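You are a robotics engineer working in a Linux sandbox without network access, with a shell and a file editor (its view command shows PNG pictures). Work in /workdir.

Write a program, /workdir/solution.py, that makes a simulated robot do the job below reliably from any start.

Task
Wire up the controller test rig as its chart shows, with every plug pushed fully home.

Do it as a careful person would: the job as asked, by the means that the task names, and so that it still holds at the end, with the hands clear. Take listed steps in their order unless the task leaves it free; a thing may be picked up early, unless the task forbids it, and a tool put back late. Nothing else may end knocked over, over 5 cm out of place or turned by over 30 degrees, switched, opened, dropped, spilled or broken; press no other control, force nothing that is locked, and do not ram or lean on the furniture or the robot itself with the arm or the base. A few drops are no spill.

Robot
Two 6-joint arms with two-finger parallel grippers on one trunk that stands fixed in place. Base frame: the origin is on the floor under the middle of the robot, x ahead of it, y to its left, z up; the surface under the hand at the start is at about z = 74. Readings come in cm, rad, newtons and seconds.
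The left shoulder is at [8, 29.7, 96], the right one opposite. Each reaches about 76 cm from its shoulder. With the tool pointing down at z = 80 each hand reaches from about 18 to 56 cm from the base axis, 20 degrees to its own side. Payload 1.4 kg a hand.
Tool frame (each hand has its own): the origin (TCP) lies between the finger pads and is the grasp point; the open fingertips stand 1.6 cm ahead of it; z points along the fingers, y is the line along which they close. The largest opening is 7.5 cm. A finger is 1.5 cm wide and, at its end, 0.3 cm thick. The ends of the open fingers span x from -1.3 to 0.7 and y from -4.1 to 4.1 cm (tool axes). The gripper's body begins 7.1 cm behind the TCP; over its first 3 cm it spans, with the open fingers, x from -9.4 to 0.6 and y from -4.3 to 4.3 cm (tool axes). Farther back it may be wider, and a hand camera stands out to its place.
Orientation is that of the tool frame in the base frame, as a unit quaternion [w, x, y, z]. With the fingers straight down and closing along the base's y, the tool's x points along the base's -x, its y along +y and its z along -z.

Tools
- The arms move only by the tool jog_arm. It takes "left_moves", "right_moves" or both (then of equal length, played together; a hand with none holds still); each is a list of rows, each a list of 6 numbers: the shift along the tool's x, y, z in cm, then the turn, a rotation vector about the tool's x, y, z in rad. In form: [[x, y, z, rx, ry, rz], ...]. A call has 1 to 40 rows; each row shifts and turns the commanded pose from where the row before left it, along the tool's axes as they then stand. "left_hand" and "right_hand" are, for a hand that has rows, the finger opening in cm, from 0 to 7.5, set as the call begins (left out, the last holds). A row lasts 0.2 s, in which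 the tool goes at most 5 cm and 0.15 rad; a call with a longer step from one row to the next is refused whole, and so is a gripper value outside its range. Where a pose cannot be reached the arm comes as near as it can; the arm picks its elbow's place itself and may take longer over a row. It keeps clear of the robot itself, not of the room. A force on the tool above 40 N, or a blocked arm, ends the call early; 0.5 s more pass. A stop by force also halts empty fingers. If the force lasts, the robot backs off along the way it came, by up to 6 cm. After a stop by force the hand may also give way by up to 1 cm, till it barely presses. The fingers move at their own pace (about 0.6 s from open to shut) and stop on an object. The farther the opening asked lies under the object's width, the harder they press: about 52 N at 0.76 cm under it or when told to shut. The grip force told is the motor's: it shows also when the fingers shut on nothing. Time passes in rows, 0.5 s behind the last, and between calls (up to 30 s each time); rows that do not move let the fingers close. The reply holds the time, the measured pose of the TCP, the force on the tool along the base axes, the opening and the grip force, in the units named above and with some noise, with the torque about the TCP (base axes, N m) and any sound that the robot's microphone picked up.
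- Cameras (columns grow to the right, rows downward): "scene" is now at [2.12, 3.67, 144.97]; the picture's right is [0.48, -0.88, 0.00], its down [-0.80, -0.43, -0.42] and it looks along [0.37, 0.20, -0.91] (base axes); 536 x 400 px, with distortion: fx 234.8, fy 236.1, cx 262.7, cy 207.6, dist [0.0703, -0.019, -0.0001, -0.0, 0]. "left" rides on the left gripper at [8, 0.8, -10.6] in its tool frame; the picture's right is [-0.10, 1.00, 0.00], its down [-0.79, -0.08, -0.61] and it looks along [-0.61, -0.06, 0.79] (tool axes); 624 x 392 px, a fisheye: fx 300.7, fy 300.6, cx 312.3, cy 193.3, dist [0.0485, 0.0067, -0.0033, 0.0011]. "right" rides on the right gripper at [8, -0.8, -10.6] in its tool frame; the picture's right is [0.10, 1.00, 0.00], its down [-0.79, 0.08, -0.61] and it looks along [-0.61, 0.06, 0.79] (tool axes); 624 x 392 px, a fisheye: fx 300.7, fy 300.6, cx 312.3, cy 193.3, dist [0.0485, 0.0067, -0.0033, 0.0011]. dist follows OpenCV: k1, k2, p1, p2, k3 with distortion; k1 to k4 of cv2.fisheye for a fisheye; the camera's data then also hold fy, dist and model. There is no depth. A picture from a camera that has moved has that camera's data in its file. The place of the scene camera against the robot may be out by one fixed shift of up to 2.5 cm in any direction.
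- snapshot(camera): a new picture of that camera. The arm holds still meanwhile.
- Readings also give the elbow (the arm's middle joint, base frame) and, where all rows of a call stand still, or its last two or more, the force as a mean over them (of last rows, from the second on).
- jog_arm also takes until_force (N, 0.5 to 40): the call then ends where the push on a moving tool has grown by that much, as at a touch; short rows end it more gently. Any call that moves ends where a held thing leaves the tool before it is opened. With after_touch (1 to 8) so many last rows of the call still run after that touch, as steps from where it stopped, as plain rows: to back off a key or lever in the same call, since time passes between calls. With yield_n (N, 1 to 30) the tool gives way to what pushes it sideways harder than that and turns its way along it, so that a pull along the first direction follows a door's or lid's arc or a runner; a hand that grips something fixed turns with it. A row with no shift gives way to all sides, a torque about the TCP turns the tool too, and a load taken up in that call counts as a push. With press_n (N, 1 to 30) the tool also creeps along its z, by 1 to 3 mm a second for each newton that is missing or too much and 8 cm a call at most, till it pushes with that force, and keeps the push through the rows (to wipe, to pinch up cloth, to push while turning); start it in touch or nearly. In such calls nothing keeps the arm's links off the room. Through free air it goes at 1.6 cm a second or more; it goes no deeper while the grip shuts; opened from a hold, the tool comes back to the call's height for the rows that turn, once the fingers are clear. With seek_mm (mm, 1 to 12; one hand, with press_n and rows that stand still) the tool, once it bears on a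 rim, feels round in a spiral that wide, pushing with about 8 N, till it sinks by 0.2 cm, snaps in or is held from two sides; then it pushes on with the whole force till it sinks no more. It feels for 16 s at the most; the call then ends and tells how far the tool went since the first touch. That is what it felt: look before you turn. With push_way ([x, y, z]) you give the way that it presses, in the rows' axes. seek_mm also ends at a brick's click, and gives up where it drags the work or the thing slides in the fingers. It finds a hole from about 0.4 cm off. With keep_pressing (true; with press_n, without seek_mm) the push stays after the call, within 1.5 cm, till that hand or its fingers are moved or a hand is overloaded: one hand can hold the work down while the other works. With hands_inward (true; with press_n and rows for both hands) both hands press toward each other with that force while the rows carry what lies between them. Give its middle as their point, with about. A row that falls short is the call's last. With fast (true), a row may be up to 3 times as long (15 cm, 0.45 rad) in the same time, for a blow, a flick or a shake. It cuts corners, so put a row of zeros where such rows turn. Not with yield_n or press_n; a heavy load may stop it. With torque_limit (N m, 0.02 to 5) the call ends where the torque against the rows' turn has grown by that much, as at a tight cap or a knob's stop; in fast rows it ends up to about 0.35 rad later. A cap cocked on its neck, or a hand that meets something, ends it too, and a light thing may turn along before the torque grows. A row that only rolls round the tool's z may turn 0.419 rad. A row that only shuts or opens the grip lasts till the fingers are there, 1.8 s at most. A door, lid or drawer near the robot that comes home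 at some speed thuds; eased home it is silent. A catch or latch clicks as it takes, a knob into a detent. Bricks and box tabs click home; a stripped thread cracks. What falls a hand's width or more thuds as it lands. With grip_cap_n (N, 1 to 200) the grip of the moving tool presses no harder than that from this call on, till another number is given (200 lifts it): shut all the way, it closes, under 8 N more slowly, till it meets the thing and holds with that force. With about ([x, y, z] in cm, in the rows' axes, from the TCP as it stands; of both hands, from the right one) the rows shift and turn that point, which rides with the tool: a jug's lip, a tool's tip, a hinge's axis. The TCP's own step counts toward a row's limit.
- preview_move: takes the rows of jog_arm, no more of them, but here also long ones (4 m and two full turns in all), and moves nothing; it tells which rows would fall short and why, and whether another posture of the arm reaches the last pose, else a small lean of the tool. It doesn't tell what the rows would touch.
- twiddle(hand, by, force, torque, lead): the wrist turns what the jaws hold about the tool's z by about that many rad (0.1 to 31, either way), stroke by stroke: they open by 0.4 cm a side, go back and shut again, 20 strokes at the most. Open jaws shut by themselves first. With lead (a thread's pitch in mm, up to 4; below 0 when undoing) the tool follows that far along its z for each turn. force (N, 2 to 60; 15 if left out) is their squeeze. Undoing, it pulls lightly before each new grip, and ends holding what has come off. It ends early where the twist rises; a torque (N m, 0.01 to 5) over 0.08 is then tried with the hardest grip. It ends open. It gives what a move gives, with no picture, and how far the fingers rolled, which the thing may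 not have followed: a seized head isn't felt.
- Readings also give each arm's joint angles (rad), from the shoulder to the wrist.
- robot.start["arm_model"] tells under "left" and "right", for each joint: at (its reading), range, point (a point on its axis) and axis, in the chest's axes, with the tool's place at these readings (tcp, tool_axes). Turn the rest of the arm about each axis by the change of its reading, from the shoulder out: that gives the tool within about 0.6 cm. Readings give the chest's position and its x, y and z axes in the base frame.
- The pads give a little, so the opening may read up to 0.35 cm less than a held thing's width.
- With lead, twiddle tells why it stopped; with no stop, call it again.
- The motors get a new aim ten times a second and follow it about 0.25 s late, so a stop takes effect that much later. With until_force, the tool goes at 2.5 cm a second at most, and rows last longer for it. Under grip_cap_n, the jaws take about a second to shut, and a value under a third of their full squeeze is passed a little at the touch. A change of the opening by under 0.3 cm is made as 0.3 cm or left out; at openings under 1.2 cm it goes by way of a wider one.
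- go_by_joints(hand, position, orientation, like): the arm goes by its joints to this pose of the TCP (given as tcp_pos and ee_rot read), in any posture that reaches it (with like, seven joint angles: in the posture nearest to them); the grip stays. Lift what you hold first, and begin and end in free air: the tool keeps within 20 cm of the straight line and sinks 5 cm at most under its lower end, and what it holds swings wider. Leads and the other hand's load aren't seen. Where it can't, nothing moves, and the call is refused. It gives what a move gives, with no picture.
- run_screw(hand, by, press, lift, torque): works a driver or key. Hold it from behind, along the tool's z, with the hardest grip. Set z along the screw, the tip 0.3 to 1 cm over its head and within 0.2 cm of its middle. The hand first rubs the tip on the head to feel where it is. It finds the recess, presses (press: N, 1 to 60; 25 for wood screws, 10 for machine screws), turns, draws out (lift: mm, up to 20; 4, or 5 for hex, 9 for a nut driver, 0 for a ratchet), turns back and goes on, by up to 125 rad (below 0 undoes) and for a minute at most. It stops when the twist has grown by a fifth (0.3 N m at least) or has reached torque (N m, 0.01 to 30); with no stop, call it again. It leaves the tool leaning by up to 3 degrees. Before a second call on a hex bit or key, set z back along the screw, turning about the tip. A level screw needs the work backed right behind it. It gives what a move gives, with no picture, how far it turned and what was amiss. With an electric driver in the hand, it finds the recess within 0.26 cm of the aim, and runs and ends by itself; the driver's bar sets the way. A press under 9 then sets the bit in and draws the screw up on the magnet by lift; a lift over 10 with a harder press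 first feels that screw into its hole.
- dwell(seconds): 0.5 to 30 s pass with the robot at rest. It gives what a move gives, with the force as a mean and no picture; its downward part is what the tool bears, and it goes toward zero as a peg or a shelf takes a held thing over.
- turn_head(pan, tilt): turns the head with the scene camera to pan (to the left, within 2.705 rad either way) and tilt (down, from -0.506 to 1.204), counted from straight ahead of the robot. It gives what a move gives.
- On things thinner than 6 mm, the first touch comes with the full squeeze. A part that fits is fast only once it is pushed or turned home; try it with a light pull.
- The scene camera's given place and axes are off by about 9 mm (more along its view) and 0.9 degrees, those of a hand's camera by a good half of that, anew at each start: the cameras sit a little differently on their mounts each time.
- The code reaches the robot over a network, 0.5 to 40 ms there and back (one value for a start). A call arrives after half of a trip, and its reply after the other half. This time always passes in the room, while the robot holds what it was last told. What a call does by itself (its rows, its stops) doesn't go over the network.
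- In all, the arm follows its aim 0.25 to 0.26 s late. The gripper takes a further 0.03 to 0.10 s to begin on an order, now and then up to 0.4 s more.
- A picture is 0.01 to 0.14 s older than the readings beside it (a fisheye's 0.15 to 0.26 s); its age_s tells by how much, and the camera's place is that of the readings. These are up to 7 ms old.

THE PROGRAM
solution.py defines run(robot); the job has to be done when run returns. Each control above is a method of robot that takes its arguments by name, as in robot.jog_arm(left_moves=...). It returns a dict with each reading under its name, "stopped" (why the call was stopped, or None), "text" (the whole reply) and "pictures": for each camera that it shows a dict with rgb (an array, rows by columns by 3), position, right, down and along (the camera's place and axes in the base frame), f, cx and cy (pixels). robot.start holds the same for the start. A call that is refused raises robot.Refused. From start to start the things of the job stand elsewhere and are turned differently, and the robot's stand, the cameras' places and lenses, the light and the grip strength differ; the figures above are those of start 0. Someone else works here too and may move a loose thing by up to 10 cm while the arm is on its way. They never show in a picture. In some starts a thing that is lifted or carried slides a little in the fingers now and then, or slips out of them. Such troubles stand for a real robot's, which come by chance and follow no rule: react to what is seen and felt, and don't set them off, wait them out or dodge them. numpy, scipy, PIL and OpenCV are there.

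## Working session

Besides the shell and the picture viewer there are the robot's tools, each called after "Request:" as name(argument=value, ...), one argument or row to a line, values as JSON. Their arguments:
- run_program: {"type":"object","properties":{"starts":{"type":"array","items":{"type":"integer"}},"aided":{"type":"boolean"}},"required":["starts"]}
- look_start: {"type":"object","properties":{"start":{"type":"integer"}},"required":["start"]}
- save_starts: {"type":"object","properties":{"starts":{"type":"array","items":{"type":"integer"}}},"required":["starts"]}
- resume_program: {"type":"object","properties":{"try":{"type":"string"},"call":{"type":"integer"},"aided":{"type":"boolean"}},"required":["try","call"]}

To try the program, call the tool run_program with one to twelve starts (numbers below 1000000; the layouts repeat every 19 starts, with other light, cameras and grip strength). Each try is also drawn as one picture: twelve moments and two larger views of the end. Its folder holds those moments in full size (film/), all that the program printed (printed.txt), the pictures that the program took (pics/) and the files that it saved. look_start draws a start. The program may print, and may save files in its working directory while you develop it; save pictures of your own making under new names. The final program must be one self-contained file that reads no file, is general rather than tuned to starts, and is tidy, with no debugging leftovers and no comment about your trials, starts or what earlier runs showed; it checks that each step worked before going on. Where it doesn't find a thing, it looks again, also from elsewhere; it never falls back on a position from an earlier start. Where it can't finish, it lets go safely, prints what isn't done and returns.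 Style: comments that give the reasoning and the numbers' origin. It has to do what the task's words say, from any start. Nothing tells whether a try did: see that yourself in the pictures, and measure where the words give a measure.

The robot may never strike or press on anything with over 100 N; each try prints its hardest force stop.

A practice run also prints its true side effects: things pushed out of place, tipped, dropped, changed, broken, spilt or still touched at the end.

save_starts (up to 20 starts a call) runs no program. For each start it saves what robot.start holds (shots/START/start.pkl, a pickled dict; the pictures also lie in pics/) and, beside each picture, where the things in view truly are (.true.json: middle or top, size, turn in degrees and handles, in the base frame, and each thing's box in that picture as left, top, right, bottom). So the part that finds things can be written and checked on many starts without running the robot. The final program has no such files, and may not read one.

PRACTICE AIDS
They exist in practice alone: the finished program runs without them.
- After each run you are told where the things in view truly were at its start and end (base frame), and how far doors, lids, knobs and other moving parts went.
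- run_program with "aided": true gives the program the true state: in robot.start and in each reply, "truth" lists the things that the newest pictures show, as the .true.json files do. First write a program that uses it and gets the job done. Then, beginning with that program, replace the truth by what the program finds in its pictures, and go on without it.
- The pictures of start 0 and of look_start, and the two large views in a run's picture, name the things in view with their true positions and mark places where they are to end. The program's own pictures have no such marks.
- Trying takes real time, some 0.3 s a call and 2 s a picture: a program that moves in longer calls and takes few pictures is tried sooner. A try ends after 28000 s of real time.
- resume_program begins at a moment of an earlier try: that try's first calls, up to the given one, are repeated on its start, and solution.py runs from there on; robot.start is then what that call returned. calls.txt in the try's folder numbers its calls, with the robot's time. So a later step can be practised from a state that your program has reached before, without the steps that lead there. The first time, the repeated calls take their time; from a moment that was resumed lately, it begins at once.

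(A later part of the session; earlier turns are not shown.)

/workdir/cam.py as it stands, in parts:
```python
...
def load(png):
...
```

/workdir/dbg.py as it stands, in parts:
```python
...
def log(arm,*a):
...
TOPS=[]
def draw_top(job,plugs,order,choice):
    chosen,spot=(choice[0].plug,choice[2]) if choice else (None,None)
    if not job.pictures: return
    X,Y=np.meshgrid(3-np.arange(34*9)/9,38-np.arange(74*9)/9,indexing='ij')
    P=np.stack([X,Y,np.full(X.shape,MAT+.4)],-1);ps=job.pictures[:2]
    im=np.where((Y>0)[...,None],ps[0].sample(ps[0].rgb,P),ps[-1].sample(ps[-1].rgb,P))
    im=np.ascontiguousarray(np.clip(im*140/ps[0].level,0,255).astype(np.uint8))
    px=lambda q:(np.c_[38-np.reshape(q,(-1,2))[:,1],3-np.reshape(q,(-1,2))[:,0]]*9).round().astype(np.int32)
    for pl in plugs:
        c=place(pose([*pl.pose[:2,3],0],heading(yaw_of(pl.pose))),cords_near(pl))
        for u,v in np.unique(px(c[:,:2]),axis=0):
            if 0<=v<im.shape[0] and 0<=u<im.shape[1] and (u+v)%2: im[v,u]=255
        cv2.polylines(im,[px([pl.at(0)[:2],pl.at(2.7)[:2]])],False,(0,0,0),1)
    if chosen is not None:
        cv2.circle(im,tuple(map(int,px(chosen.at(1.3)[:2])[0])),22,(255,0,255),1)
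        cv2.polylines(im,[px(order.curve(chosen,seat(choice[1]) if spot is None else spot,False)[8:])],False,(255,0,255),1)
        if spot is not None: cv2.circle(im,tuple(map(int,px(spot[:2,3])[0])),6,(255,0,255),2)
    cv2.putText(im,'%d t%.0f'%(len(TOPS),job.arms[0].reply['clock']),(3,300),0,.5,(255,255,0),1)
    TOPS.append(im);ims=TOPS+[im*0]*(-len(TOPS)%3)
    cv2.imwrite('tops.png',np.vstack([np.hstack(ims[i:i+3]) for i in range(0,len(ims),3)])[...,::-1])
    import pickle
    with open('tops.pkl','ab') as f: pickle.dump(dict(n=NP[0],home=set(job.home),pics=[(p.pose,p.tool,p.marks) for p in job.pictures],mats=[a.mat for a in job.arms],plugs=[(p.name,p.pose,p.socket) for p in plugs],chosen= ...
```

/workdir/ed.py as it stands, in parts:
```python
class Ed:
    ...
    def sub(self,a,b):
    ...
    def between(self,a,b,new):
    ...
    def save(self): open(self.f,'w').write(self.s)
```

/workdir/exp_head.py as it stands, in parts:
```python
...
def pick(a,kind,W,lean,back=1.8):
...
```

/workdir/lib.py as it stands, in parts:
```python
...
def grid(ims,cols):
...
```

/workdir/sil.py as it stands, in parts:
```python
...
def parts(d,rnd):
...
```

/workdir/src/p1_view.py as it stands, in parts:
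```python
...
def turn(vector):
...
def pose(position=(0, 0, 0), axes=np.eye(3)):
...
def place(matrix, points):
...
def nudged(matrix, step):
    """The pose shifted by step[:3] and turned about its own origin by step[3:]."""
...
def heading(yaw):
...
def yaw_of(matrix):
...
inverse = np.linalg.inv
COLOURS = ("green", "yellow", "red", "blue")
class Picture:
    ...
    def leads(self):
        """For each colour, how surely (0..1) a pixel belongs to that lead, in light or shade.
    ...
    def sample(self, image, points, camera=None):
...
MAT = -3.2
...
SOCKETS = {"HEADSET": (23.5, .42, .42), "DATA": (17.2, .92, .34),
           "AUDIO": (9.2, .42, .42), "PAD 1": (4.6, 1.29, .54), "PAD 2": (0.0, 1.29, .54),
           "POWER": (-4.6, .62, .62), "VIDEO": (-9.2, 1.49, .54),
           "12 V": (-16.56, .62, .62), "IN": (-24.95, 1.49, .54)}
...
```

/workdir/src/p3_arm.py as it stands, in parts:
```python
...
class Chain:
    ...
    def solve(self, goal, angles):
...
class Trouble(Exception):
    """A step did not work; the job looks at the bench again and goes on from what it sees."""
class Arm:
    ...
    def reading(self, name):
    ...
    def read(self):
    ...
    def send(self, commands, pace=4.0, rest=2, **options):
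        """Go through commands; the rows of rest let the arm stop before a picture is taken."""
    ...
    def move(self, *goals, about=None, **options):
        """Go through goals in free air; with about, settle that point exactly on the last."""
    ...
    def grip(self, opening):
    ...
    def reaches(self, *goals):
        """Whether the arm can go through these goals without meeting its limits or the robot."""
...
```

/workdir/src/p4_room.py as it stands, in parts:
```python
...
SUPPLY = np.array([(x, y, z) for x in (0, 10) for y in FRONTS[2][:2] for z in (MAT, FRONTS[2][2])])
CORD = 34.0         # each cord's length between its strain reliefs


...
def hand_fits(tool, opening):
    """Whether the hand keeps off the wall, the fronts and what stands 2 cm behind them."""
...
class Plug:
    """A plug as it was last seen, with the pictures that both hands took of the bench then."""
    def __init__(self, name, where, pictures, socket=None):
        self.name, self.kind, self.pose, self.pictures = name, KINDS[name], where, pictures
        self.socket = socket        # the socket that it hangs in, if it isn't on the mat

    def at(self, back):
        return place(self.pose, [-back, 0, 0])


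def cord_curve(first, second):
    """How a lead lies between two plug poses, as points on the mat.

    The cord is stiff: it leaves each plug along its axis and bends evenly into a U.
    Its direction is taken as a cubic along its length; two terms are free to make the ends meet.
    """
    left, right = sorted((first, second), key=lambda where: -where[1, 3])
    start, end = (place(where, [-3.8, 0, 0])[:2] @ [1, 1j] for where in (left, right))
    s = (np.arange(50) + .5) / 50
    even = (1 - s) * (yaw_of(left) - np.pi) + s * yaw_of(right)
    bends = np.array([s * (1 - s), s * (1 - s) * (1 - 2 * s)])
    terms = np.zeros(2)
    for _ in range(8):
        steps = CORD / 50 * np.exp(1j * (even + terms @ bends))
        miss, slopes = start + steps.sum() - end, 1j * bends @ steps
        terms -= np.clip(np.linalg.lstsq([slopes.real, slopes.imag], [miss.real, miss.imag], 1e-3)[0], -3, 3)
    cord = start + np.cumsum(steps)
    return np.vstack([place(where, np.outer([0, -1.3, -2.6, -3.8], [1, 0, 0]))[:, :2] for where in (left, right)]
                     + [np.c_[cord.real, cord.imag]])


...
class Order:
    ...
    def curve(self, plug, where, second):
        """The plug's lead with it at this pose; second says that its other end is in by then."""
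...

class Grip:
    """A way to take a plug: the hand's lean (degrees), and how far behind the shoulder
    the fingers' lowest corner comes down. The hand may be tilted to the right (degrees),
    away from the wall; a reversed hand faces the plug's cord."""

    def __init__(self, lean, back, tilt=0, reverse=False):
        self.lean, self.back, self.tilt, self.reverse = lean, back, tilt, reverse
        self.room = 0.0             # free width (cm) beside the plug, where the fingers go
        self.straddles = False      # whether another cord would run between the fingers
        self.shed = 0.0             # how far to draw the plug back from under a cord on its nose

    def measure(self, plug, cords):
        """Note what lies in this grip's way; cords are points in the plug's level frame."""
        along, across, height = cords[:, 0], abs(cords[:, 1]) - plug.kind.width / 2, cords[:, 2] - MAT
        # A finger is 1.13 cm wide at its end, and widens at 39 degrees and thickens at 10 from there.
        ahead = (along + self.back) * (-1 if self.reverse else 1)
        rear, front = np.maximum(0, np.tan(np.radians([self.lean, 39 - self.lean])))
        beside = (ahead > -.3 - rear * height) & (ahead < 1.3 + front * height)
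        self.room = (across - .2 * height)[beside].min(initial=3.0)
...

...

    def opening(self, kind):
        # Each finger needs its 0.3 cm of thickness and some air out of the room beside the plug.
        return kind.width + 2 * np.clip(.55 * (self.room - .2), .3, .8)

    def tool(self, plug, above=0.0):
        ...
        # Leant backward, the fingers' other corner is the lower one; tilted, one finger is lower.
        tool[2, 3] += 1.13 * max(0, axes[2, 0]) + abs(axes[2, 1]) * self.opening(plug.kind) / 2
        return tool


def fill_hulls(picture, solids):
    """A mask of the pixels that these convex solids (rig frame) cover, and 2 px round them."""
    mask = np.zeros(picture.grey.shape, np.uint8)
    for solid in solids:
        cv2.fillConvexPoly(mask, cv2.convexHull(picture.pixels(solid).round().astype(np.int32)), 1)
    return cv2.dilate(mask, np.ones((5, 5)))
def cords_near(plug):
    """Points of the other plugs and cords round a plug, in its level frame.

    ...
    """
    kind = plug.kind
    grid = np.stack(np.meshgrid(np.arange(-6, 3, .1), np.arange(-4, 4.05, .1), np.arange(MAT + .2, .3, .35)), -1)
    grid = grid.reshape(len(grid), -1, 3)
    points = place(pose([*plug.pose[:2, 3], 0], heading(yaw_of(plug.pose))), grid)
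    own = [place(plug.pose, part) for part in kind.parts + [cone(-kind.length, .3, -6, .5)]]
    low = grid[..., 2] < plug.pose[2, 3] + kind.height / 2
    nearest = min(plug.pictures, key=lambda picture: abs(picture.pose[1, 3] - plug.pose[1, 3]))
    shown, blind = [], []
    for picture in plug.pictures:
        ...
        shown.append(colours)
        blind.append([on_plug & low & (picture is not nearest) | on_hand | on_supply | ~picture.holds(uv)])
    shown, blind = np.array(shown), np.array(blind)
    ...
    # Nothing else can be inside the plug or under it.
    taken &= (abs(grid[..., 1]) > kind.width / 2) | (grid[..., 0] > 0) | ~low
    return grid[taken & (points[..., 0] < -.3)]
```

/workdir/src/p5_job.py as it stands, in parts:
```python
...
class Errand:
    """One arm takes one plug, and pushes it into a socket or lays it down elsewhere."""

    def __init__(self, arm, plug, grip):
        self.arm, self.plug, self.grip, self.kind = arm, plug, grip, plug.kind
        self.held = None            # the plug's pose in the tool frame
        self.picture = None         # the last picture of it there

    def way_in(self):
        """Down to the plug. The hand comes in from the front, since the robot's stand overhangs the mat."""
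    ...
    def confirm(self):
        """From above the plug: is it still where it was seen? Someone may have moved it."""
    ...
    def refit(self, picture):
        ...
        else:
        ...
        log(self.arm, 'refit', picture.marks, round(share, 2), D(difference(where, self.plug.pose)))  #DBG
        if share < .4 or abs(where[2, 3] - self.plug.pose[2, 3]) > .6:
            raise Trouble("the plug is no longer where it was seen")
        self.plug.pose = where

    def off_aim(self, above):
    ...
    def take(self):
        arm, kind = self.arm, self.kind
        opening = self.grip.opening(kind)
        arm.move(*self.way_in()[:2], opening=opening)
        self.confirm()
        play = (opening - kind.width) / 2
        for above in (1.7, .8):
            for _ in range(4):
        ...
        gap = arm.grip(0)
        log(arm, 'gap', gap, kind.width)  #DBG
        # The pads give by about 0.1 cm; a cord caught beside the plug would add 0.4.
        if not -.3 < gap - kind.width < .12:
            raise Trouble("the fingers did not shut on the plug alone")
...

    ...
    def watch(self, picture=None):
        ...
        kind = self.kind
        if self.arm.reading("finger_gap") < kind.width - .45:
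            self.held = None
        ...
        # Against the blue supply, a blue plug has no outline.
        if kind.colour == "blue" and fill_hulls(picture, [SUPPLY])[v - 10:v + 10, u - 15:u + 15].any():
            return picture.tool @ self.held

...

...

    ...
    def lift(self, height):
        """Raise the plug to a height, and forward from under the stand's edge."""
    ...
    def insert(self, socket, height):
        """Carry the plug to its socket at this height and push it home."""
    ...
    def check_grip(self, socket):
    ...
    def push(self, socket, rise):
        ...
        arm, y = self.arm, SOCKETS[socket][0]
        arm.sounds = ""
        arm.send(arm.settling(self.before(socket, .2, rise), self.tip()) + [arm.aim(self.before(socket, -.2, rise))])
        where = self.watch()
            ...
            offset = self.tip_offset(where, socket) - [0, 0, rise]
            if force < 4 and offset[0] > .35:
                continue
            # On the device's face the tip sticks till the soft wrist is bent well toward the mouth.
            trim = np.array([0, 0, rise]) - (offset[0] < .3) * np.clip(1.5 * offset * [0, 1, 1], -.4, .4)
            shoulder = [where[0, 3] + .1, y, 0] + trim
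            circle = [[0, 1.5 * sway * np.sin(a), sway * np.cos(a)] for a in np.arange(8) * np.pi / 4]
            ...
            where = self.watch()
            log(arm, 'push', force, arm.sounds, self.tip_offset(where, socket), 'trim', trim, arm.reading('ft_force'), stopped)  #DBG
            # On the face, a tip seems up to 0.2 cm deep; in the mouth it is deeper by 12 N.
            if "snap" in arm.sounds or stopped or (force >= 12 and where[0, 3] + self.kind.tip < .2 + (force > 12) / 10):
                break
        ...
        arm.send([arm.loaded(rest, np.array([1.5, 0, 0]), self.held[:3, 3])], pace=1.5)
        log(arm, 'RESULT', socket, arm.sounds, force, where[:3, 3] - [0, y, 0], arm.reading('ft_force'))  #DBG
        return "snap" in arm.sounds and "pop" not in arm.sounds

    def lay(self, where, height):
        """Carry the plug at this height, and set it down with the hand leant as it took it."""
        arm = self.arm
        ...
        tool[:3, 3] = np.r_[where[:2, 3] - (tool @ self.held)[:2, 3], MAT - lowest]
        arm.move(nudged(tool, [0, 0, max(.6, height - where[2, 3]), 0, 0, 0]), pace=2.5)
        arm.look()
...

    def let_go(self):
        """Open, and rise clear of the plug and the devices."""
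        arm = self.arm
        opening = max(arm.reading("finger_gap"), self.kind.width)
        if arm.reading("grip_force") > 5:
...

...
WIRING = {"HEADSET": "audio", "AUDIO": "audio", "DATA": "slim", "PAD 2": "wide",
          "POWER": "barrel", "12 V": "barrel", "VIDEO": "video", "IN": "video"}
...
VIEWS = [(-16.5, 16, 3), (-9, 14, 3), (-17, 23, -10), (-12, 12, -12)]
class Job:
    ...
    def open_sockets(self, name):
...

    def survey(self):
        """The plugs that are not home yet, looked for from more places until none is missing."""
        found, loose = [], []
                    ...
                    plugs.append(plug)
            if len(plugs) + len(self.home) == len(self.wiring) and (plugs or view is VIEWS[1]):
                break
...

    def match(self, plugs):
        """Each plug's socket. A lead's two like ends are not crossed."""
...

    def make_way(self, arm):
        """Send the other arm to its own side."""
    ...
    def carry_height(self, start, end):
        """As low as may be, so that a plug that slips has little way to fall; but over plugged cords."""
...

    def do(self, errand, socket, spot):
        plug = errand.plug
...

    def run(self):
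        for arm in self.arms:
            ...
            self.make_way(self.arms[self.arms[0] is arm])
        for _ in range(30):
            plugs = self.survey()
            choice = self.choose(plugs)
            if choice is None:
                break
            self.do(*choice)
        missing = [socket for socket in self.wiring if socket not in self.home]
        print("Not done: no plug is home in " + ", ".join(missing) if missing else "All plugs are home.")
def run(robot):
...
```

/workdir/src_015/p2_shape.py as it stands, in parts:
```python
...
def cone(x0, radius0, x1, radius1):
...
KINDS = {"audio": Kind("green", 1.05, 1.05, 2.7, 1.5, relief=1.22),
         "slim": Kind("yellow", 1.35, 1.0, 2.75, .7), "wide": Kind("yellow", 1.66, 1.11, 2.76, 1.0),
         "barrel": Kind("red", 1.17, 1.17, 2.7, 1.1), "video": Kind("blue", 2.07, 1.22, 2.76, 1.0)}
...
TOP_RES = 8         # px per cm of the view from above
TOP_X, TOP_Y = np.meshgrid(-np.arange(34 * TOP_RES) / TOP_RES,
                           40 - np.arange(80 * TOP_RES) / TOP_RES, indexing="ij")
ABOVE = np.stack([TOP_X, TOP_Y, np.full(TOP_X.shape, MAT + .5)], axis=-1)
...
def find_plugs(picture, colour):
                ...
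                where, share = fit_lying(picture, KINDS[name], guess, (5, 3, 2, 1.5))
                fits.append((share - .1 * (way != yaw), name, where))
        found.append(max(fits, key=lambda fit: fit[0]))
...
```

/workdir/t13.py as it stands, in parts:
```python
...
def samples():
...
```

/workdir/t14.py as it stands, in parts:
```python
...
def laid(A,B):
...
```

View /workdir/v/a.png

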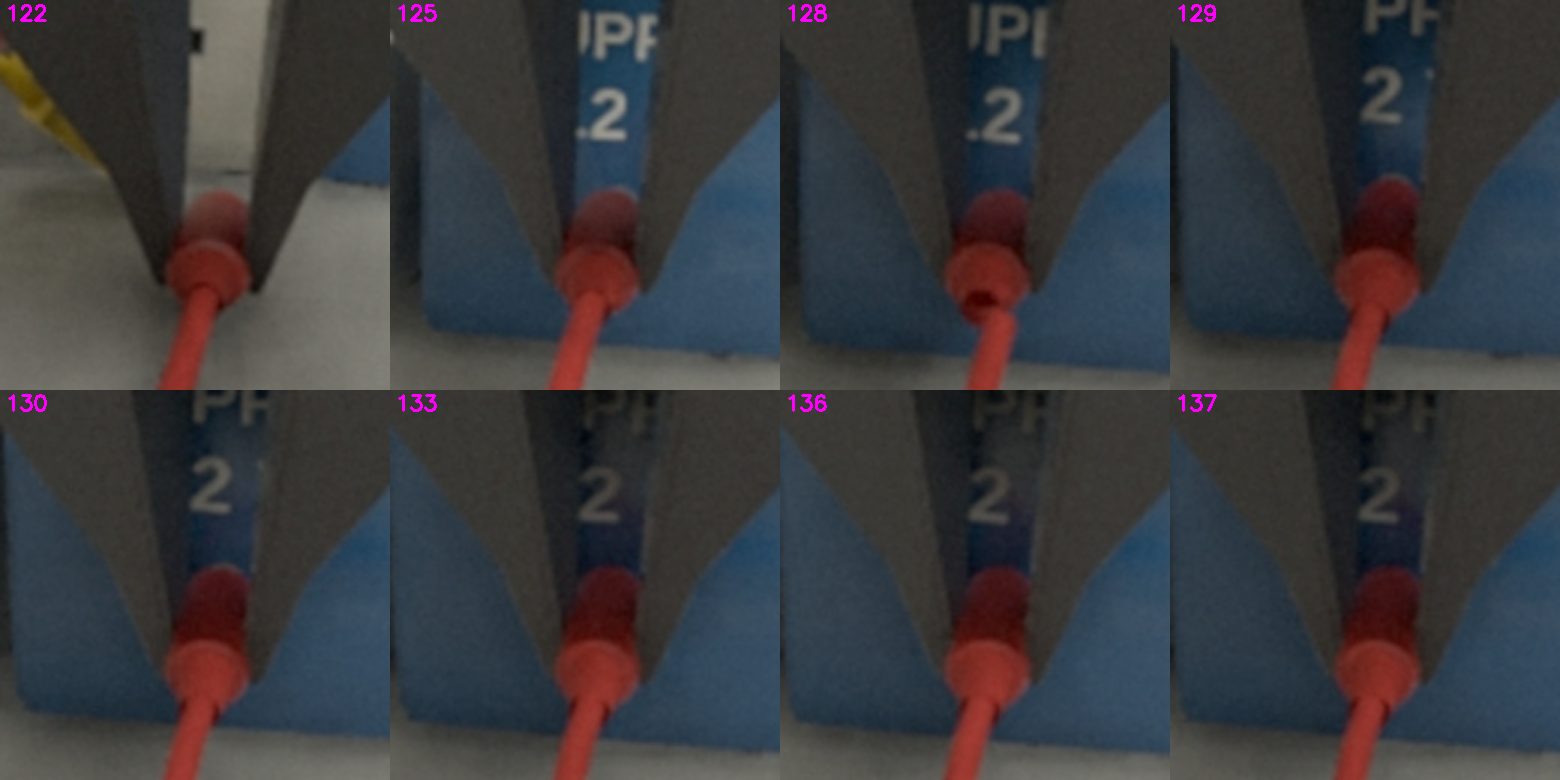

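```bash
cd /workdir && cp -r src src_020 && cat ed.py && cat > /tmp/new_order.py <<'EOF'


# ---------------------------------------------------------------- how the leads move
# A lead is stiff enough to turn and drag its other plug, and its cord can cover or hook
# other plugs. To foresee this it is taken as a chain of points (x + iy) on the mat,
# from the left plug's shoulder to the right one's: 3 links of plug, 34 cm of cord, 3 of plug.

LINKS = np.r_[1.3, 1.3, 1.2, np.full(17, 2.0), 1.2, 1.3, 1.3]
RUN = np.r_[0, np.cumsum(LINKS)]
BEFORE = np.tri(24, 23, -1)                                 # the links that lead to each point
RIGID = np.eye(19)[np.clip(np.arange(23) - 2, 0, 18)]       # a plug's links share one angle
KINKS = np.diff(np.eye(19), axis=0)
BENDING = KINKS.T @ (KINKS / np.r_[1, np.full(16, 2), 1][:, None])
# The cord keeps the U in which it was laid. Its curl and the frictions (per unit of bending
# stiffness) are fitted to how far one plug turns when the other is moved: good to 10 degrees.
CURL = 3.67 * np.clip((np.r_[0, 1:34:2, 34] - 9.75) / 14.5, 0, 1)
LOOSE = np.r_[.0013 * np.clip((RUN[:-3] - 4) / 4, 0, 1), .0072, .0006, .0072]
FAST = np.r_[np.zeros(20), np.ones(4)]
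# Takes a chain to points 1 cm apart, so that their index tells how far along the lead they are.
EVEN = np.array([np.interp(np.linspace(0, RUN[-1], 43), RUN, unit) for unit in np.eye(24)])


def flat(point):
    return complex(*point[:2])


def seat(socket):
    return pose([0, SOCKETS[socket][0], 0])


def bent(chain, shoulder, yaw, anchors, friction):
    """The chain that bends least and rubs least on its way from the anchors.

    Its first plug is held at shoulder, with this yaw or, if that is None, free to turn.
    """
    angles = np.unwrap(np.angle(-np.diff(chain)))[2:-2]
    for k in range(5):
        steps = -LINKS * np.exp(1j * RIGID @ angles)
        miss, slopes = shoulder + BEFORE @ steps - anchors, (BEFORE * 1j * steps) @ RIGID
        # Dry friction is met as springs that are the softer, the farther a point slides.
        weight = friction / (np.hypot(abs(miss), .02) if k else .3)
        normal = BENDING + (slopes.conj().T @ (slopes * weight[:, None])).real
        pull = BENDING @ (angles - CURL) + (slopes.conj().T @ (weight * miss)).real
        if yaw is not None:
            normal[0, 0] += 1e4
            pull[0] += 1e4 * (angles[0] - yaw)
        angles = angles - np.clip(np.linalg.solve(normal, pull), -.5, .5)
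    return shoulder - BEFORE @ (LINKS * np.exp(1j * RIGID @ angles))


def chain_between(left, right):
    """How a lead lies whose plugs have these poses."""
    chain = -BEFORE @ (LINKS * np.exp(1j * (yaw_of(left) + RIGID @ CURL)))
    anchors = flat(right[:3, 3]) + (RUN - RUN[-1]) * np.exp(1j * yaw_of(right))
    for firmness in (.002, .02, 1):
        chain = bent(chain, flat(left[:3, 3]), yaw_of(left), anchors, firmness * FAST)
    return chain


def ramp(value, none, full):
    return np.clip((value - none) / (full - none), 0, 1)


class Lead:
    """A lead as it lies now or would lie later.

    ends holds for the left and the right end its plug, or None once it is home.
    """

    def __init__(self, chain, ends):
        self.chain, self.ends = chain, ends
        line = chain @ EVEN
        self.lines = [line, line[::-1]]

    @functools.cached_property
    def insertions(self):
        return [Move(self, end) for end in (0, 1) if self.ends[end]]


class Move:
    """One end of a lead is taken to its socket, or laid down at a spot (x + iy).

    In its costs, 10 stands for a grip that is spoilt, and 4 for one more pick.
    """

    def __init__(self, lead, end, spot=None):
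        self.lead, self.plug = lead, lead.ends[end]
        # The right end is worked out as the left one of the mirrored lead.
        mirror = np.conj if end else np.asarray
        chains = [mirror(lead.chain[::-1] if end else lead.chain)]
        start, yaw = chains[0][0], np.angle(chains[0][0] - chains[0][1])
        goal = mirror(flat(seat(self.plug.goal)[:3, 3]) if spot is None else spot)
        turning = goal - 3.5 * (spot is None)
        way = [(start + share * (turning - start), (1 - share) * yaw if spot is None else None)
               for share in (.25, .5, .75, 1)] + [(goal, 0)] * (spot is None)
        for shoulder, held_yaw in way:
            chains.append(bent(chains[-1], shoulder, held_yaw, chains[-1], LOOSE + FAST * (not lead.ends[1 - end])))
        last = mirror(chains[-1])
        self.sweep = mirror(chains) @ EVEN
        self.spot = pose([last[0].real, last[0].imag, MAT + self.plug.kind.height / 2], heading(np.angle(last[0] - last[1])))
        self.after = Lead(last[::-1] if end else last,
                          [None if plug is self.plug and spot is None else plug for plug in lead.ends])
        # A lead whose two ends come too near or pass each other makes a loop.
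        self.looping = 15 * ramp(abs(self.sweep[1:, :10, None] - self.sweep[1:, None, -10:]).min(), 2.6, 1)
        self.awkward = 4 * ramp(abs(yaw), .7, 1.1) + 4 * ramp(start.real, -3.5, -2) + self.covered(self.sweep[0, 14:])
        self.against = functools.cache(self.against)

    def covered(self, line):
        """A finger needs about 1.2 cm beside the plug, and a cord lies up to 1.5 cm off its line."""
        room = abs(self.sweep[0, 1:4, None] - line).min() - self.plug.kind.width / 2
        return 10 * ramp(room, 2.9, .8) ** 2

    def against(self, other):
        """What the move does to another lead, and how much that lead is in the way of its grip."""
        harm = 0.0
        for plug, line in zip(other.ends, other.lines):
            if plug:
                near = ramp(abs(self.sweep[..., None] - line[:16]), 1.7, .7)
                # The first 7 cm are carried over the other plug; the rest would shove or hook it.
                harm += 4 * near[1:, 7:, :4].max()
                # A cord that lies across the lifted part takes its own plug along.
                lifted = ramp(np.arange(43)[:, None], 15, 6) * ramp(np.arange(16), 16, 6) * near[0]
                harm += (1 if plug.kind.colour in self.plug.lies_on else 8) * lifted.max()
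        return harm, self.covered(other.lines[0])

    def harm(self, leads):
        """The cost of this move among the leads, apart from its grip, with the best order after it."""
        after = tuple(self.after if lead is self.lead else lead for lead in leads)
        return self.looping + sum(self.against(lead)[0] for lead in leads if lead is not self.lead) + least_cost(after)

    def cost(self, leads):
        return self.harm(leads) + self.awkward + sum(self.against(lead)[1] for lead in leads if lead is not self.lead)


@functools.lru_cache(maxsize=5000)
def least_cost(leads):
    """What it costs to put all the waiting plugs in, in the best order."""
    return min((move.cost(leads) for lead in leads for move in lead.insertions), default=0.0)
EOF
python - <<'EOF'
from ed import Ed
s=open('/workdir/src/p4_room.py').read()
a=s.index('def cord_curve');b=s.index('class Grip:')
s=s[:a]+s[b:]
s=s.replace("CORD = 34.0         # each cord's length between its strain reliefs\n","")
s=s.replace('''        self.socket = socket        # the socket that it hangs in, if it isn't on the mat

    def at(self, back):
        return place(self.pose, [-back, 0, 0])
''','''        self.socket = socket        # the socket that it hangs in, if it isn't on the mat
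        self.goal = socket          # the socket that it is to go into
        self.nearest = min(pictures, key=lambda picture: abs(picture.pose[1, 3] - where[1, 3]))

    def at(self, back):
        return place(self.pose, [-back, 0, 0])

    @functools.cached_property
    def lies_on(self):
        """The colours of the cords that its own crosses on top: in the picture it cuts them in two."""
        pieces = {colour: cv2.connectedComponents((shown > .5).astype(np.uint8))[1]
                  for colour, shown in self.nearest.leads.items()}
        own = pieces[self.kind.colour]
        body = fill_hulls(self.nearest, [place(self.pose, self.kind.parts[0])]) > 0
        piece = np.bincount(own[body & (own > 0)], minlength=1).argmax()
        rim = cv2.dilate(((own == piece) & (own > 0)).astype(np.uint8), np.ones((9, 9))) > 0
        return {colour for colour in COLOURS if (np.bincount(pieces[colour][rim])[1:] > 5).sum() > 1}
''')
s=s.replace("    nearest = min(plug.pictures, key=lambda picture: abs(picture.pose[1, 3] - plug.pose[1, 3]))\n","").replace("(picture is not nearest)","(picture is not plug.nearest)")
open('/workdir/src/p4_room.py','w').write(s)
open('/workdir/src/p4b_lead.py','w').write(open('/tmp/new_order.py').read())
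EOF
ls src; cat > t17.py <<'EOF'
from t13 import *
Sm=[s for s in samples() if not (s[0]=='020_start16' and s[1]==3) and not (s[0],s[1])==('015_start5',4)]
class P:
    def __init__(s,n,goal): s.kind=KINDS[n];s.goal=goal
R=[];t=time.time()
for r,i,n,kind,A,A1,B,B1,s in Sm:
    end=int(A[1,3]<B[1,3]);goal=min(SOCKETS,key=lambda k:abs(SOCKETS[k][0]-A1[1,3]))
    L=Lead(chain_between(*((B,A) if end else (A,B))),[P(n,goal),P(n,goal)])
    m=Move(L,end,None if kind=='in' else flat(A1[:3,3]));l=m.sweep[-1]
    d=l[-1]-flat(B1[:3,3]);R.append([d.real,d.imag,np.degrees(np.angle(l[-1]-l[-2])-yaw_of(B1))])
    if kind=='park': print('park yaw',np.degrees([yaw_of(m.spot),yaw_of(A1)]),R[-1][2])
R=np.array(R);print((time.time()-t)/len(Sm),np.sqrt((R**2).mean(0)),np.median(abs(R),0))
EOF
OMP_NUM_THREADS=1 python t17.py
```

```text
class Ed:
    def __init__(self,f): self.f='/workdir/'+f;self.s=open(self.f).read()
    def sub(self,a,b):
        assert self.s.count(a)==1,(self.s.count(a),a)
        self.s=self.s.replace(a,b);return self
    def between(self,a,b,new):
        i=self.s.index(a);j=self.s.index(b,i) if b else len(self.s)
        self.s=self.s[:i]+new+self.s[j:];return self
    def save(self): open(self.f,'w').write(self.s)
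p1_view.py
p2_shape.py
p3_arm.py
p4_room.py
p4b_lead.py
p5_job.py
park yaw [36.27 24.13] 5.222020958843481
park yaw [29.57 17.52] 15.82941012449052
park yaw [41.93 20.76] 28.17505767768779
park yaw [-7.55 -4.65] -3.7075728788597466
park yaw [-41.97 -31.35] -12.078788862626924
park yaw [-8.39 -6.08] 2.4915450390151026
park yaw [20.91 24.32] 0.47350737950004473
0.002274480359307651 [0.54 0.63 9.25] [0.19 0.26 2.4 ]
```

```bash
cd /workdir && python - <<'EOF'
from ed import Ed
e=Ed('src/p4b_lead.py')
e.sub('''def bent(chain, shoulder, yaw, anchors, friction):
    """The chain that bends least and rubs least on its way from the anchors.

    Its first plug is held at shoulder, with this yaw or, if that is None, free to turn.
    """''','''def bent(chain, shoulder, yaw, firmness, anchors, friction):
    """The chain that bends least and rubs least on its way from the anchors.

    Its first plug is held at shoulder, and turned to yaw by a spring of that firmness.
    """''')
e.sub('''        if yaw is not None:
            normal[0, 0] += 1e4
            pull[0] += 1e4 * (angles[0] - yaw)
''','''        normal[0, 0] += firmness
        pull[0] += firmness * (angles[0] - yaw)
''')
e.sub('''    for firmness in (.002, .02, 1):
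        chain = bent(chain, flat(left[:3, 3]), yaw_of(left), anchors, firmness * FAST)''','''    for hold in (.002, .02, 1):
        chain = bent(chain, flat(left[:3, 3]), yaw_of(left), 1e4, anchors, hold * FAST)''')
e.between('class Lead:',None,'''def covered(kind, line, cord):
    """The cost of a cord near the plug that a line begins with.

    10 stands for a grip that is spoilt, where one more pick costs 4. A finger needs
    about 1.2 cm beside the plug, and a cord lies up to 1.5 cm off its line.
    """
    return 10 * ramp(abs(line[1:4, None] - cord).min() - kind.width / 2, 2.9, .8) ** 2


class Lead:
    """A lead as it lies now or would lie later.

    ends holds the plug at its left and at its right end, or None once that is home.
    """

    def __init__(self, chain, ends):
        self.chain, self.ends = chain, ends
        self.line = chain @ EVEN

    @functools.cached_property
    def insertions(self):
        return [Move(self, end) for end in (0, 1) if self.ends[end]]


class Move:
    """One end of a lead is taken to its socket, or laid down at a spot (x + iy)."""

    def __init__(self, lead, end, spot=None):
        self.lead, self.plug, self.parks = lead, lead.ends[end], spot is not None
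        # The right end is worked out as the left one of the mirrored lead.
        mirror = np.conj if end else np.asarray
        chains = [mirror(lead.chain[::-1] if end else lead.chain)]
        start, yaw = chains[0][0], np.angle(chains[0][0] - chains[0][1])
        goal = mirror(spot if self.parks else flat(seat(self.plug.goal)[:3, 3]))
        before = goal if self.parks else goal - 3.5
        way = [(start + share * (before - start), (1 - share) * yaw) for share in (.25, .5, .75, 1)] + [(goal, 0)]
        # A plug that is laid down keeps a quarter of the turn that is forced on it.
        firmness = .03 if self.parks else 1e4
        for step in way:
            chains.append(bent(chains[-1], *step, firmness, chains[-1], LOOSE + FAST * (not lead.ends[1 - end])))
        self.sweep = mirror(chains) @ EVEN
        last = mirror(chains[-1])
        self.goal = pose([last[0].real, last[0].imag, 0], heading(np.angle(last[0] - last[1])))
        self.after = Lead(last[::-1] if end else last,
                          [None if plug is self.plug and not self.parks else plug for plug in lead.ends])
        # A lead whose ends come too near or pass each other makes a loop.
        self.looping = 15 * ramp(abs(self.sweep[1:, :10, None] - self.sweep[1:, None, -10:]).min(), 2.6, 1)
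        # The hand can't lean over a plug that lies crosswise or close before the fronts.
        self.awkward = 4 * ramp(abs(yaw), .7, 1.1) + 4 * ramp(start.real, -3.5, -2)
        self.awkward += covered(self.plug.kind, self.sweep[0], self.sweep[0, 14:])
        self.against = functools.cache(self.against)

    def against(self, other):
        """What the move does to another lead, and how much that lead is in the way of its grip."""
        harm = 0.0
        for plug, line in zip(other.ends, (other.line, other.line[::-1])):
            if plug:
                near = ramp(abs(self.sweep[..., None] - line[:16]), 1.7, .7)
                # The first 7 cm are carried over the other plug; the rest would shove or hook it.
                harm += 4 * near[1:, 7:, :4].max()
                # A cord that lies across the lifted part takes its own plug along.
                lifted = near[0] * np.outer(ramp(np.arange(43), 15, 6), ramp(np.arange(16), 16, 6))
                harm += (1 if plug.kind.colour in self.plug.lies_on else 8) * lifted.max()
        return np.array([harm, covered(self.plug.kind, self.sweep[0], other.line)])

    def among(self, leads):
        """The harm that the move does among these leads, and the cost of its grip."""
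        return sum(self.against(lead) for lead in leads if lead is not self.lead) + [self.looping, self.awkward]

    def sequel(self, leads):
        """What it then costs to put all the waiting plugs in, in the best order."""
        return least_cost(tuple(self.after if lead is self.lead else lead for lead in leads))


@functools.lru_cache(maxsize=5000)
def least_cost(leads):
    return min((move.among(leads).sum() + move.sequel(leads) for lead in leads for move in lead.insertions), default=0)
''').save()

e=Ed('src/p4_room.py')
e.sub('''    the fingers' lowest corner comes down. The hand may be tilted to the right (degrees),
    away from the wall; a reversed hand faces the plug's cord."""

    def __init__(self, lean, back, tilt=0, reverse=False):
        self.lean, self.back, self.tilt, self.reverse = lean, back, tilt, reverse
''','''    the fingers' lowest corner comes down. The hand may be tilted to the right (degrees),
    away from the wall; a reversed hand faces the plug's cord."""

    def __init__(self, kind, lean, back, tilt=0, reverse=False):
        self.lean, self.back, self.tilt, self.reverse = lean, back, tilt, reverse
        self.on_cord = back > 5
        self.width = .42 if self.on_cord else kind.width
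''')
e.sub("abs(cords[:, 1]) - plug.kind.width / 2","abs(cords[:, 1]) - self.width / 2")
e.sub("def opening(self, kind):","def opening(self):").sub("return kind.width + 2 * np.clip","return self.width + 2 * np.clip").sub("self.opening(plug.kind) / 2","self.opening() / 2")
e.sub("np.arange(-6, 3, .1)","np.arange(-8.5, 3, .1)").sub("cone(-kind.length, .3, -6, .5)","cone(-kind.length, .3, -8.5, .5)")
e.sub("(grid[..., 0] > 0) | ~low","(abs(grid[..., 0] + 2) > 2) | ~low")
e.save()

e=Ed('src/p2_shape.py')
e.sub("fits.append((share - .1 * (way != yaw), name, where))","# A stiff cord seldom lets a plug face away from the rig.\n                fits.append((share - .1 * (way != yaw) - .15 * (where[0, 0] < -.3), name, where))").save()

e=Ed('src/p5_job.py')
e.sub('''        if share < .4 or abs(where[2, 3] - self.plug.pose[2, 3]) > .6:
            raise Trouble("the plug is no longer where it was seen")
        self.plug.pose = where
''','''        if share > .4 and abs(where[2, 3] - self.plug.pose[2, 3]) < .6:
            self.plug.pose = where
        # A plug that is taken by its cord lies half hidden, and behind the fingers.
        elif not self.grip.on_cord:
            raise Trouble("the plug is no longer where it was seen")
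''')
e.sub('''        arm, kind = self.arm, self.kind
        opening = self.grip.opening(kind)
        arm.move(*self.way_in()[:2], opening=opening)
        self.confirm()
        play = (opening - kind.width) / 2
''','''        arm, width = self.arm, self.grip.width
        arm.move(*self.way_in()[:2], opening=self.grip.opening())
        self.confirm()
        play = (self.grip.opening() - width) / 2
''')
e.sub("log(arm, 'gap', gap, kind.width)","log(arm, 'gap', gap, width)").sub("if not -.3 < gap - kind.width < .12:","if not -.3 < gap - width < .12:")
e.sub('''        if self.arm.reading("finger_gap") < kind.width - .45:''','''        if self.arm.reading("finger_gap") < max(.1, self.grip.width - .45):''')
e.sub('''        if kind.colour == "blue" and fill_hulls(picture, [SUPPLY])[v - 10:v + 10, u - 15:u + 15].any():
''','''        unseen = kind.colour == "blue" and fill_hulls(picture, [SUPPLY])[v - 10:v + 10, u - 15:u + 15].any()
        if unseen or self.grip.on_cord:
''')
e.sub('''        arm.sounds = ""
        arm.send(arm.settling''','''        before = len(arm.sounds)
        arm.send(arm.settling''')
e.sub('''            if force < 4 and offset[0] > .35:
                continue
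''','''            if force < 4 and offset[0] > .35:
                continue
            # The rim may have turned the plug in the fingers.
            self.check_grip(socket)
''')
e.sub('''            log(arm, 'push', force, arm.sounds,''','''            heard = arm.sounds[before:]
            log(arm, 'push', force, heard,''')
e.sub('if "snap" in arm.sounds or stopped','if "snap" in heard or stopped')
e.sub('''        log(arm, 'RESULT', socket, arm.sounds,''','''        heard = arm.sounds[before:]
        log(arm, 'RESULT', socket, heard,''')
e.sub('return "snap" in arm.sounds and "pop" not in arm.sounds','return heard.rfind("snap") > heard.rfind("pop")')
e.sub('max(arm.reading("finger_gap"), self.kind.width)','max(arm.reading("finger_gap"), self.grip.width)')
e.sub('''    def survey(self):
        """The plugs that are not home yet, looked for from more places until none is missing."""''','''    def survey(self, thorough):
        """The plugs that are not home yet, looked for from more places until none is missing.

        A thorough survey goes on at least to the view that shows the sockets.
        """''')
e.sub("if len(plugs) + len(self.home) == len(self.wiring) and (plugs or view is VIEWS[1]):","if len(plugs) + len(self.home) == len(self.wiring) and (view is not VIEWS[0] or plugs and not thorough):")
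e.between('    def match(self, plugs):','    def make_way','''    def leads(self, plugs):
        """Give each plug its socket, and model the leads. Two like ends are not crossed."""
        for name in KINDS:
            alike = sorted((p for p in plugs if p.name == name and not p.socket), key=lambda p: p.pose[1, 3])
            free = [s for s in self.open_sockets(name) if s not in (p.socket for p in plugs)]
            if len(alike) < len(free):
                free.sort(key=lambda s: min([abs(SOCKETS[s][0] - p.pose[1, 3]) for p in alike], default=0))
            for plug, socket in zip(alike, free):
                plug.goal = socket
        leads = []
        for colour in COLOURS:
            sockets = [s for s in SOCKETS if s in self.wiring and KINDS[self.wiring[s]].colour == colour]
            ends = [next((plug for plug in plugs if plug.goal == s), None) for s in sockets]
            leads.append(Lead(chain_between(*(plug.pose if plug else seat(s) for plug, s in zip(ends, sockets))), ends))
        return tuple(leads)

    def grips(self, plug):
        """The ways to take a plug, as (cost, grip, whether it can go into its socket so)."""
        kind, cords = plug.kind, cords_near(plug)
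        grips = [Grip(kind, lean, back) for lean in (40, 36, 32) for back in (1.9, 2.2, 1.6)]
        if not plug.socket:
            grips += [Grip(kind, lean, back) for lean in (22, 8, -15) for back in (1.9, 1.3, 2.6, .7, 5.3, 7)]
            grips += [Grip(kind, lean, .9, reverse=True) for lean in (22, 8, -15)]
            grips += [Grip(kind, lean, 1.9, tilt) for lean in (40, 22, 8) for tilt in (7, 14) if plug.pose[1, 3] > 22]
        for grip in grips:
            grip.measure(plug, cords)
            tool = grip.tool(plug)
            turned = abs(np.arctan2(-tool[0, 1], tool[1, 1]))
            if not hand_fits(tool, grip.opening()) or turned > (1.1 if grip.lean > 30 else 1.9):
                continue
            cost = min(15, 12 * np.exp(.8 - 4 * grip.room)) + .6 * abs(grip.back - 1.9) + 4 * grip.straddles
            cost += (grip.tilt / 8) ** 2
            cost += sum(1 + 4 * (abs(grip.back - other.back) < .4 and abs(grip.lean - other.lean) < 10)
                        for name, spot, other in self.setbacks
                        if name == plug.name and np.linalg.norm(spot - plug.pose[:3, 3]) < 2)
            if not plug.socket:
                yield cost + abs(grip.lean - 22) / 25 + grip.reverse, grip, False
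            # 0.25 cm of margin for the grip landing nearer to the shoulder than planned.
            seated = nudged(grip.carried(plug, seat(plug.goal)), [.25, 0, 0, 0, 0, 0])
            if grip.lean > 30 and hand_fits(seated, kind.width + 1.2):
                yield cost + (40 - grip.lean) / 10 + 10 * grip.straddles + 2 * (grip.shed > 0), grip, True

    def choose(self, plugs):
        """The best next errand and its move: a plug goes into its socket, or is laid elsewhere first."""
        leads = self.leads(plugs)
        grips = {plug: list(self.grips(plug)) for plug in plugs}

        def options(move, risk):
            risk += move.among(leads)[0] + move.sequel(leads)
            return [(risk + cost, move, grip) for cost, grip, fits in grips[move.plug] if fits != move.parks]

        direct = [option for lead in leads for move in lead.insertions for option in options(move, 0)]
        log(self.arms[0], 'order', ' '.join('%s:%.1f+%.1f+%.1f%s' % (m.plug.goal, *m.among(leads), m.sequel(leads), ''.join(c[0] for c in m.plug.lies_on)) for lead in leads for m in lead.insertions))  #DBG
        choice = self.first_in_reach([option for option in direct if option[0] < 4])
        if choice is None:
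            aside = [option for lead in leads for end, plug in enumerate(lead.ends) if plug and not plug.socket
                     for risk, move in self.parkings(lead, end, leads)
                     for option in options(move, risk + 4 + 3 * self.laid_aside.count(plug.goal))]
            choice = self.first_in_reach(direct + aside)
        draw_top(self, plugs, leads, choice)  #DBG
        return choice

    def first_in_reach(self, options):
        """The cheapest of these (cost, move, grip) that an arm can do."""
        trials = []
        for cost, move, grip in options:
            for arm in self.arms:
                # Across the robot's middle an arm stretches, and its wrist runs out of travel.
                across = arm.sign * (arm.frame[1, 3] - (move.plug.pose[1, 3] + move.goal[1, 3]) / 2)
                trials.append((cost + .3 * max(0, across), Errand(arm, move.plug, grip), move))
        for cost, errand, move in sorted(trials, key=lambda trial: trial[0]):
            arm, way = errand.arm, errand.way_in()
            if all(map(arm.allows, (*way, errand.grip.carried(move.plug, move.goal)))):
                self.make_way(arm)
                if arm.reaches(*way):
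                    log(arm, 'CHOSEN', move.plug.name, move.plug.goal, 'cost %.1f room %.2f %s shed %.1f' % (cost, errand.grip.room, errand.grip.straddles, errand.grip.shed), errand.grip.lean, errand.grip.back, errand.grip.tilt, errand.grip.reverse, np.r_[move.goal[:2, 3], np.degrees(yaw_of(move.goal))] if move.parks else '')  #DBG
                    return errand, move
        return None

    def parkings(self, lead, end, leads):
        """The best few ways to lay a plug elsewhere, clear of all cords now and later: (cost, move)."""
        plug = lead.ends[end]
        taken = np.zeros(TOP_X.shape, bool)
        for picture in self.pictures[:2]:
            near = abs(TOP_Y - picture.pose[1, 3]) < 20
            for colour in set(COLOURS) - {plug.kind.colour}:
                taken |= near & (picture.sample(picture.leads[colour], ABOVE) > .5)
        free = cv2.distanceTransform((~taken).astype(np.uint8), cv2.DIST_L2, 3) / TOP_RES
        lane, here = SOCKETS[plug.goal][0], flat(plug.pose[:3, 3])
        later = [other.line for other in self.leads([])]
        ranked = []
        for y in np.arange(max(-30, min(lane, here.imag) - 6), min(27, max(lane, here.imag) + 6), .8):
            for x in (-5, -8, -11):
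                move = Move(lead, end, complex(x, y))
                line = move.sweep[-1]
                clear = free[(-line[:5].real * TOP_RES).astype(int), ((40 - line[:5].imag) * TOP_RES).astype(int)].min()
                cost = 4 * max(0, plug.kind.width / 2 + 1.6 - clear) + .05 * (abs(y - lane) + abs(line[0] - here))
                cords = [covered(plug.kind, line, cord) for other, cord in zip(leads, later) if other is not lead]
                ranked.append((cost + move.among(leads)[0] + .6 * sum(cords), cost, move))
        return [entry[1:] for entry in sorted(ranked, key=lambda entry: entry[0])[:8]]

''')
e.between('    def do(self, errand','    def run(self):','''    def do(self, errand, move):
        """Carry out an errand; returns whether all went as planned."""
        arm, plug = errand.arm, errand.plug
        setback = (plug.name, plug.pose[:3, 3], errand.grip)
        height = self.carry_height(plug.pose[1, 3], move.goal[1, 3])
        arm.sounds = ""
        try:
            errand.take()
            if move.parks:
                self.laid_aside.append(plug.goal)
                errand.lift(height)
                # The wrist can't swing a reversed plug all the way round in one go.
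                crosswise = pose(move.goal[:3, 3] - [1.5, 0, 0], heading(np.copysign(1.6, yaw_of(plug.pose))))
                errand.lay(crosswise if errand.grip.reverse else move.goal, height)
            else:
                errand.insert(plug.goal, height)
                self.home.add(plug.goal)
        except Trouble as trouble:
            print(f"{plug.kind.colour} lead: {trouble}")
            log(arm, 'TROUBLE', trouble)  #DBG
            self.setbacks.append(setback)
            if errand.held is not None:
                where = arm.tool() @ errand.held
                with contextlib.suppress(Trouble):
                    errand.lay(pose([min(where[0, 3], -6), where[1, 3], 0], heading(yaw_of(where))), where[2, 3])
        errand.let_go()
        # A plug that is pulled out of its socket pops.
        return "pop" not in arm.sounds and not any(entry is setback for entry in self.setbacks)

''')
e.sub('''        for _ in range(30):
            plugs = self.survey()
            choice = self.choose(plugs)
            if choice is None:
                break
            self.do(*choice)
''','''        thorough = False
        for _ in range(30):
            choice = self.choose(self.survey(thorough))
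            if len(self.home) == len(self.wiring) or (thorough and choice is None):
                break
            thorough = choice is None or not self.do(*choice)
''')
e.sub('''    def lay(self, where, height):
        """Carry the plug at this height, and set it down with the hand leant as it took it."""''','''    def lay(self, where, height):
        """Carry the plug at this height to over where, and set it down with the hand leant as it took it."""''')
e.sub("max(.6, height - where[2, 3])","max(.6, height - MAT - self.kind.height / 2)")
e.save()

e=Ed('src/p4_room.py')
e.sub('''        return tool


def fill_hulls''','''        return tool

    def carried(self, plug, where):
        """The tool's pose, no longer tilted, when it has brought the plug to this pose."""
        return where @ inverse(plug.pose) @ Grip(plug.kind, self.lean, self.back, 0, self.reverse).tool(plug)


def fill_hulls''').save()

e=Ed('dbg.py')
e.sub('''def draw_top(job,plugs,order,choice):
    chosen,spot=(choice[0].plug,choice[2]) if choice else (None,None)''','''def draw_top(job,plugs,leads,choice):
    chosen,spot=(choice[0].plug,choice[1].goal if choice[1].parks else None) if choice else (None,None)''')
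e.sub("px(order.curve(chosen,seat(choice[1]) if spot is None else spot,False)[8:])","px(np.c_[choice[1].sweep[-1].real,choice[1].sweep[-1].imag])")
e.save()
EOF
grep -n "arm.allows, (\*way" -B3 -A2 src/p5_job.py | head -20; cat t7.py
```

```text
402-                trials.append((cost + .3 * max(0, across), Errand(arm, move.plug, grip), move))
403-        for cost, errand, move in sorted(trials, key=lambda trial: trial[0]):
404-            arm, way = errand.arm, errand.way_in()
405:            if all(map(arm.allows, (*way, errand.grip.carried(move.plug, move.goal)))):
406-                self.make_way(arm)
407-                if arm.reaches(*way):
from lib import *
WIRING_=WIRING
for n in range(19):
    f=glob.glob('shots/%d/pics/*scene.true.json'%n)[0]
    T=json.load(open(f));T=T if isinstance(T,list) else T.get('things',T)
    off={1:(0,5),6:(0,5),12:(0,10),4:(5,10),7:(0,-10)}.get(n,(0,0))
    plugs=[]
    for t in T:
        if t['name'].endswith('plug'):
            name=[k for k in KINDS if k in t['name']][0]
            yaw=np.radians(t['yaw']+90);m=np.array(t['centre'])-[47.6+off[0],14.5+off[1],77.2]
            plugs.append(Plug(name,pose(m,heading(yaw))@pose([.8,0,0]),[]))
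    j=Job.__new__(Job);j.wiring=WIRING;j.home=set();S=j.match(plugs)
    t0=time.time();o=Order({p:p.pose for p in S},S,WIRING);w=frozenset(S);seq=[]
    tot=o.least(w)
    while w:
        p=min(w,key=lambda p:o.starting_with(p,w));h=o.starting_with(p,w)-o.least(w-{p});w=w-{p};seq.append('%s%s'%(S[p],':%.2f'%h if h>.03 else ''))
    print(n,len(plugs),'%.2f'%tot,'t%.2f'%(time.time()-t0),', '.join(seq))
```

```bash
cd /workdir && python - <<'EOF'
from ed import Ed
e=Ed('src/p5_job.py')
e.sub('''    def __init__(self, arm, plug, grip):
        self.arm, self.plug, self.grip, self.kind = arm, plug, grip, plug.kind
''','''    def __init__(self, arm, move, grip):
        self.arm, self.plug, self.grip, self.kind = arm, move.plug, grip, move.plug.kind
        self.parks, self.goal = move.parks, move.goal
        if grip.reverse:
            # The wrist can't swing a reversed plug all the way round in one go.
            self.goal = pose(move.goal[:3, 3] - [1.5, 0, 0], heading(np.copysign(1.6, yaw_of(move.plug.pose))))
''')
e.sub("Errand(arm, move.plug, grip), move))","Errand(arm, move, grip), move))")
e.sub("errand.grip.carried(move.plug, move.goal)","errand.grip.carried(errand.plug, errand.goal)")
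e.sub('''                # The wrist can't swing a reversed plug all the way round in one go.
                crosswise = pose(move.goal[:3, 3] - [1.5, 0, 0], heading(np.copysign(1.6, yaw_of(plug.pose))))
                errand.lay(crosswise if errand.grip.reverse else move.goal, height)
''','''                errand.lay(errand.goal, height)
''')
e.save()
EOF
cat > t7.py <<'EOF'
from lib import *
import sys
def log(*a): pass
def draw_top(*a): pass
class Pic: pose=np.eye(4)
class J(Job):
    def __init__(s): s.wiring=WIRING;s.home=set();s.laid_aside=[];s.pictures=[];s.arms=[None]
    def grips(s,plug):
        leads=s.L;m=[m for l in leads for m in l.insertions if m.plug is plug][0];c=m.among(leads)[1]
        yield c,None,True
        yield c*.6,None,False
    def leads(s,plugs):
        L=Job.leads(s,plugs)
        if plugs: s.L=L
        return L
    def first_in_reach(s,o): return min(o,key=lambda x:x[0]) if o else None
ims=[]
for n in ([int(a) for a in sys.argv[1:]] or range(19)):
    f=glob.glob('shots/%d/pics/*scene.true.json'%n)[0]
    T=json.load(open(f));T=T if isinstance(T,list) else T.get('things',T)
    off={1:(0,5),6:(0,5),12:(0,10),4:(5,10),7:(0,-5)}.get(n,(0,0))
    plugs=[]
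    def mk(name,w):
        p=Plug(name,w,[Pic]);p.lies_on=set();return p
    for t in T:
        if t['name'].endswith('plug'):
            name=[k for k in KINDS if k in t['name']][0]
            yaw=np.radians(t['yaw']+90);m=np.array(t['centre'])-[47.6+off[0],14.5+off[1],77.2]
            plugs.append(mk(name,pose(m,heading(yaw))@pose([.8,0,0])))
    j=J();t0=time.time();seq=[];im=np.full((170,400,3),255,np.uint8)
    for l,c in zip(j.leads(plugs),((0,150,0),(220,180,0),(220,0,0),(0,0,220))):
        P=(np.c_[37-l.line.imag,1-l.line.real]*5.4).astype(np.int32);cv2.polylines(im,[P],False,c,1);cv2.polylines(im,[P[:4],P[-4:]],False,c,5)
    for s in WIRING: cv2.circle(im,(int((37-SOCKETS[s][0])*5.4),5),3,(0,0,0),-1)
    cv2.putText(im,str(n),(3,160),0,.6,(0,0,0));ims.append(im)
    while plugs and len(seq)<16:
        cost,m,_=j.choose(plugs);h=m.among(j.L)
        seq.append(m.plug.goal+('>(%.0f,%.0f)'%tuple(m.goal[:2,3]) if m.parks else '')+(':%.0f+%.0f'%tuple(h) if h.sum()>1.5 else ''))
        if m.parks: j.laid_aside.append(m.plug.goal)
        else: j.home.add(m.plug.goal)
        plugs=[p for p in plugs if p.kind.colour!=m.plug.kind.colour]+[mk(p.name,pose([l[0].real,l[0].imag,-2.6],heading(np.angle(l[0]-l[1])))) for p,l in zip(m.after.ends,(m.after.line,m.after.line[::-1])) if p]
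    print(n,'t%.0f'%(time.time()-t0),', '.join(seq),flush=True)
save('v/a.png',grid(ims,5))
EOF
OMP_NUM_THREADS=1 python t7.py
```

```text
Traceback (most recent call last):
  File "/workdir/t7.py", line 36, in <module>
    cost,m,_=j.choose(plugs);h=m.among(j.L)
             ~~~~~~~~^^^^^^^
  File "/workdir/src/p5_job.py", line 389, in choose
    log(self.arms[0], 'order', ' '.join('%s:%.1f+%.1f+%.1f%s' % (m.plug.goal, *m.among(leads), m.sequel(leads), ''.join(c[0] for c in m.plug.lies_on)) for lead in leads for m in lead.insertions))  #DBG
    ^^^
NameError: name 'log' is not defined
```

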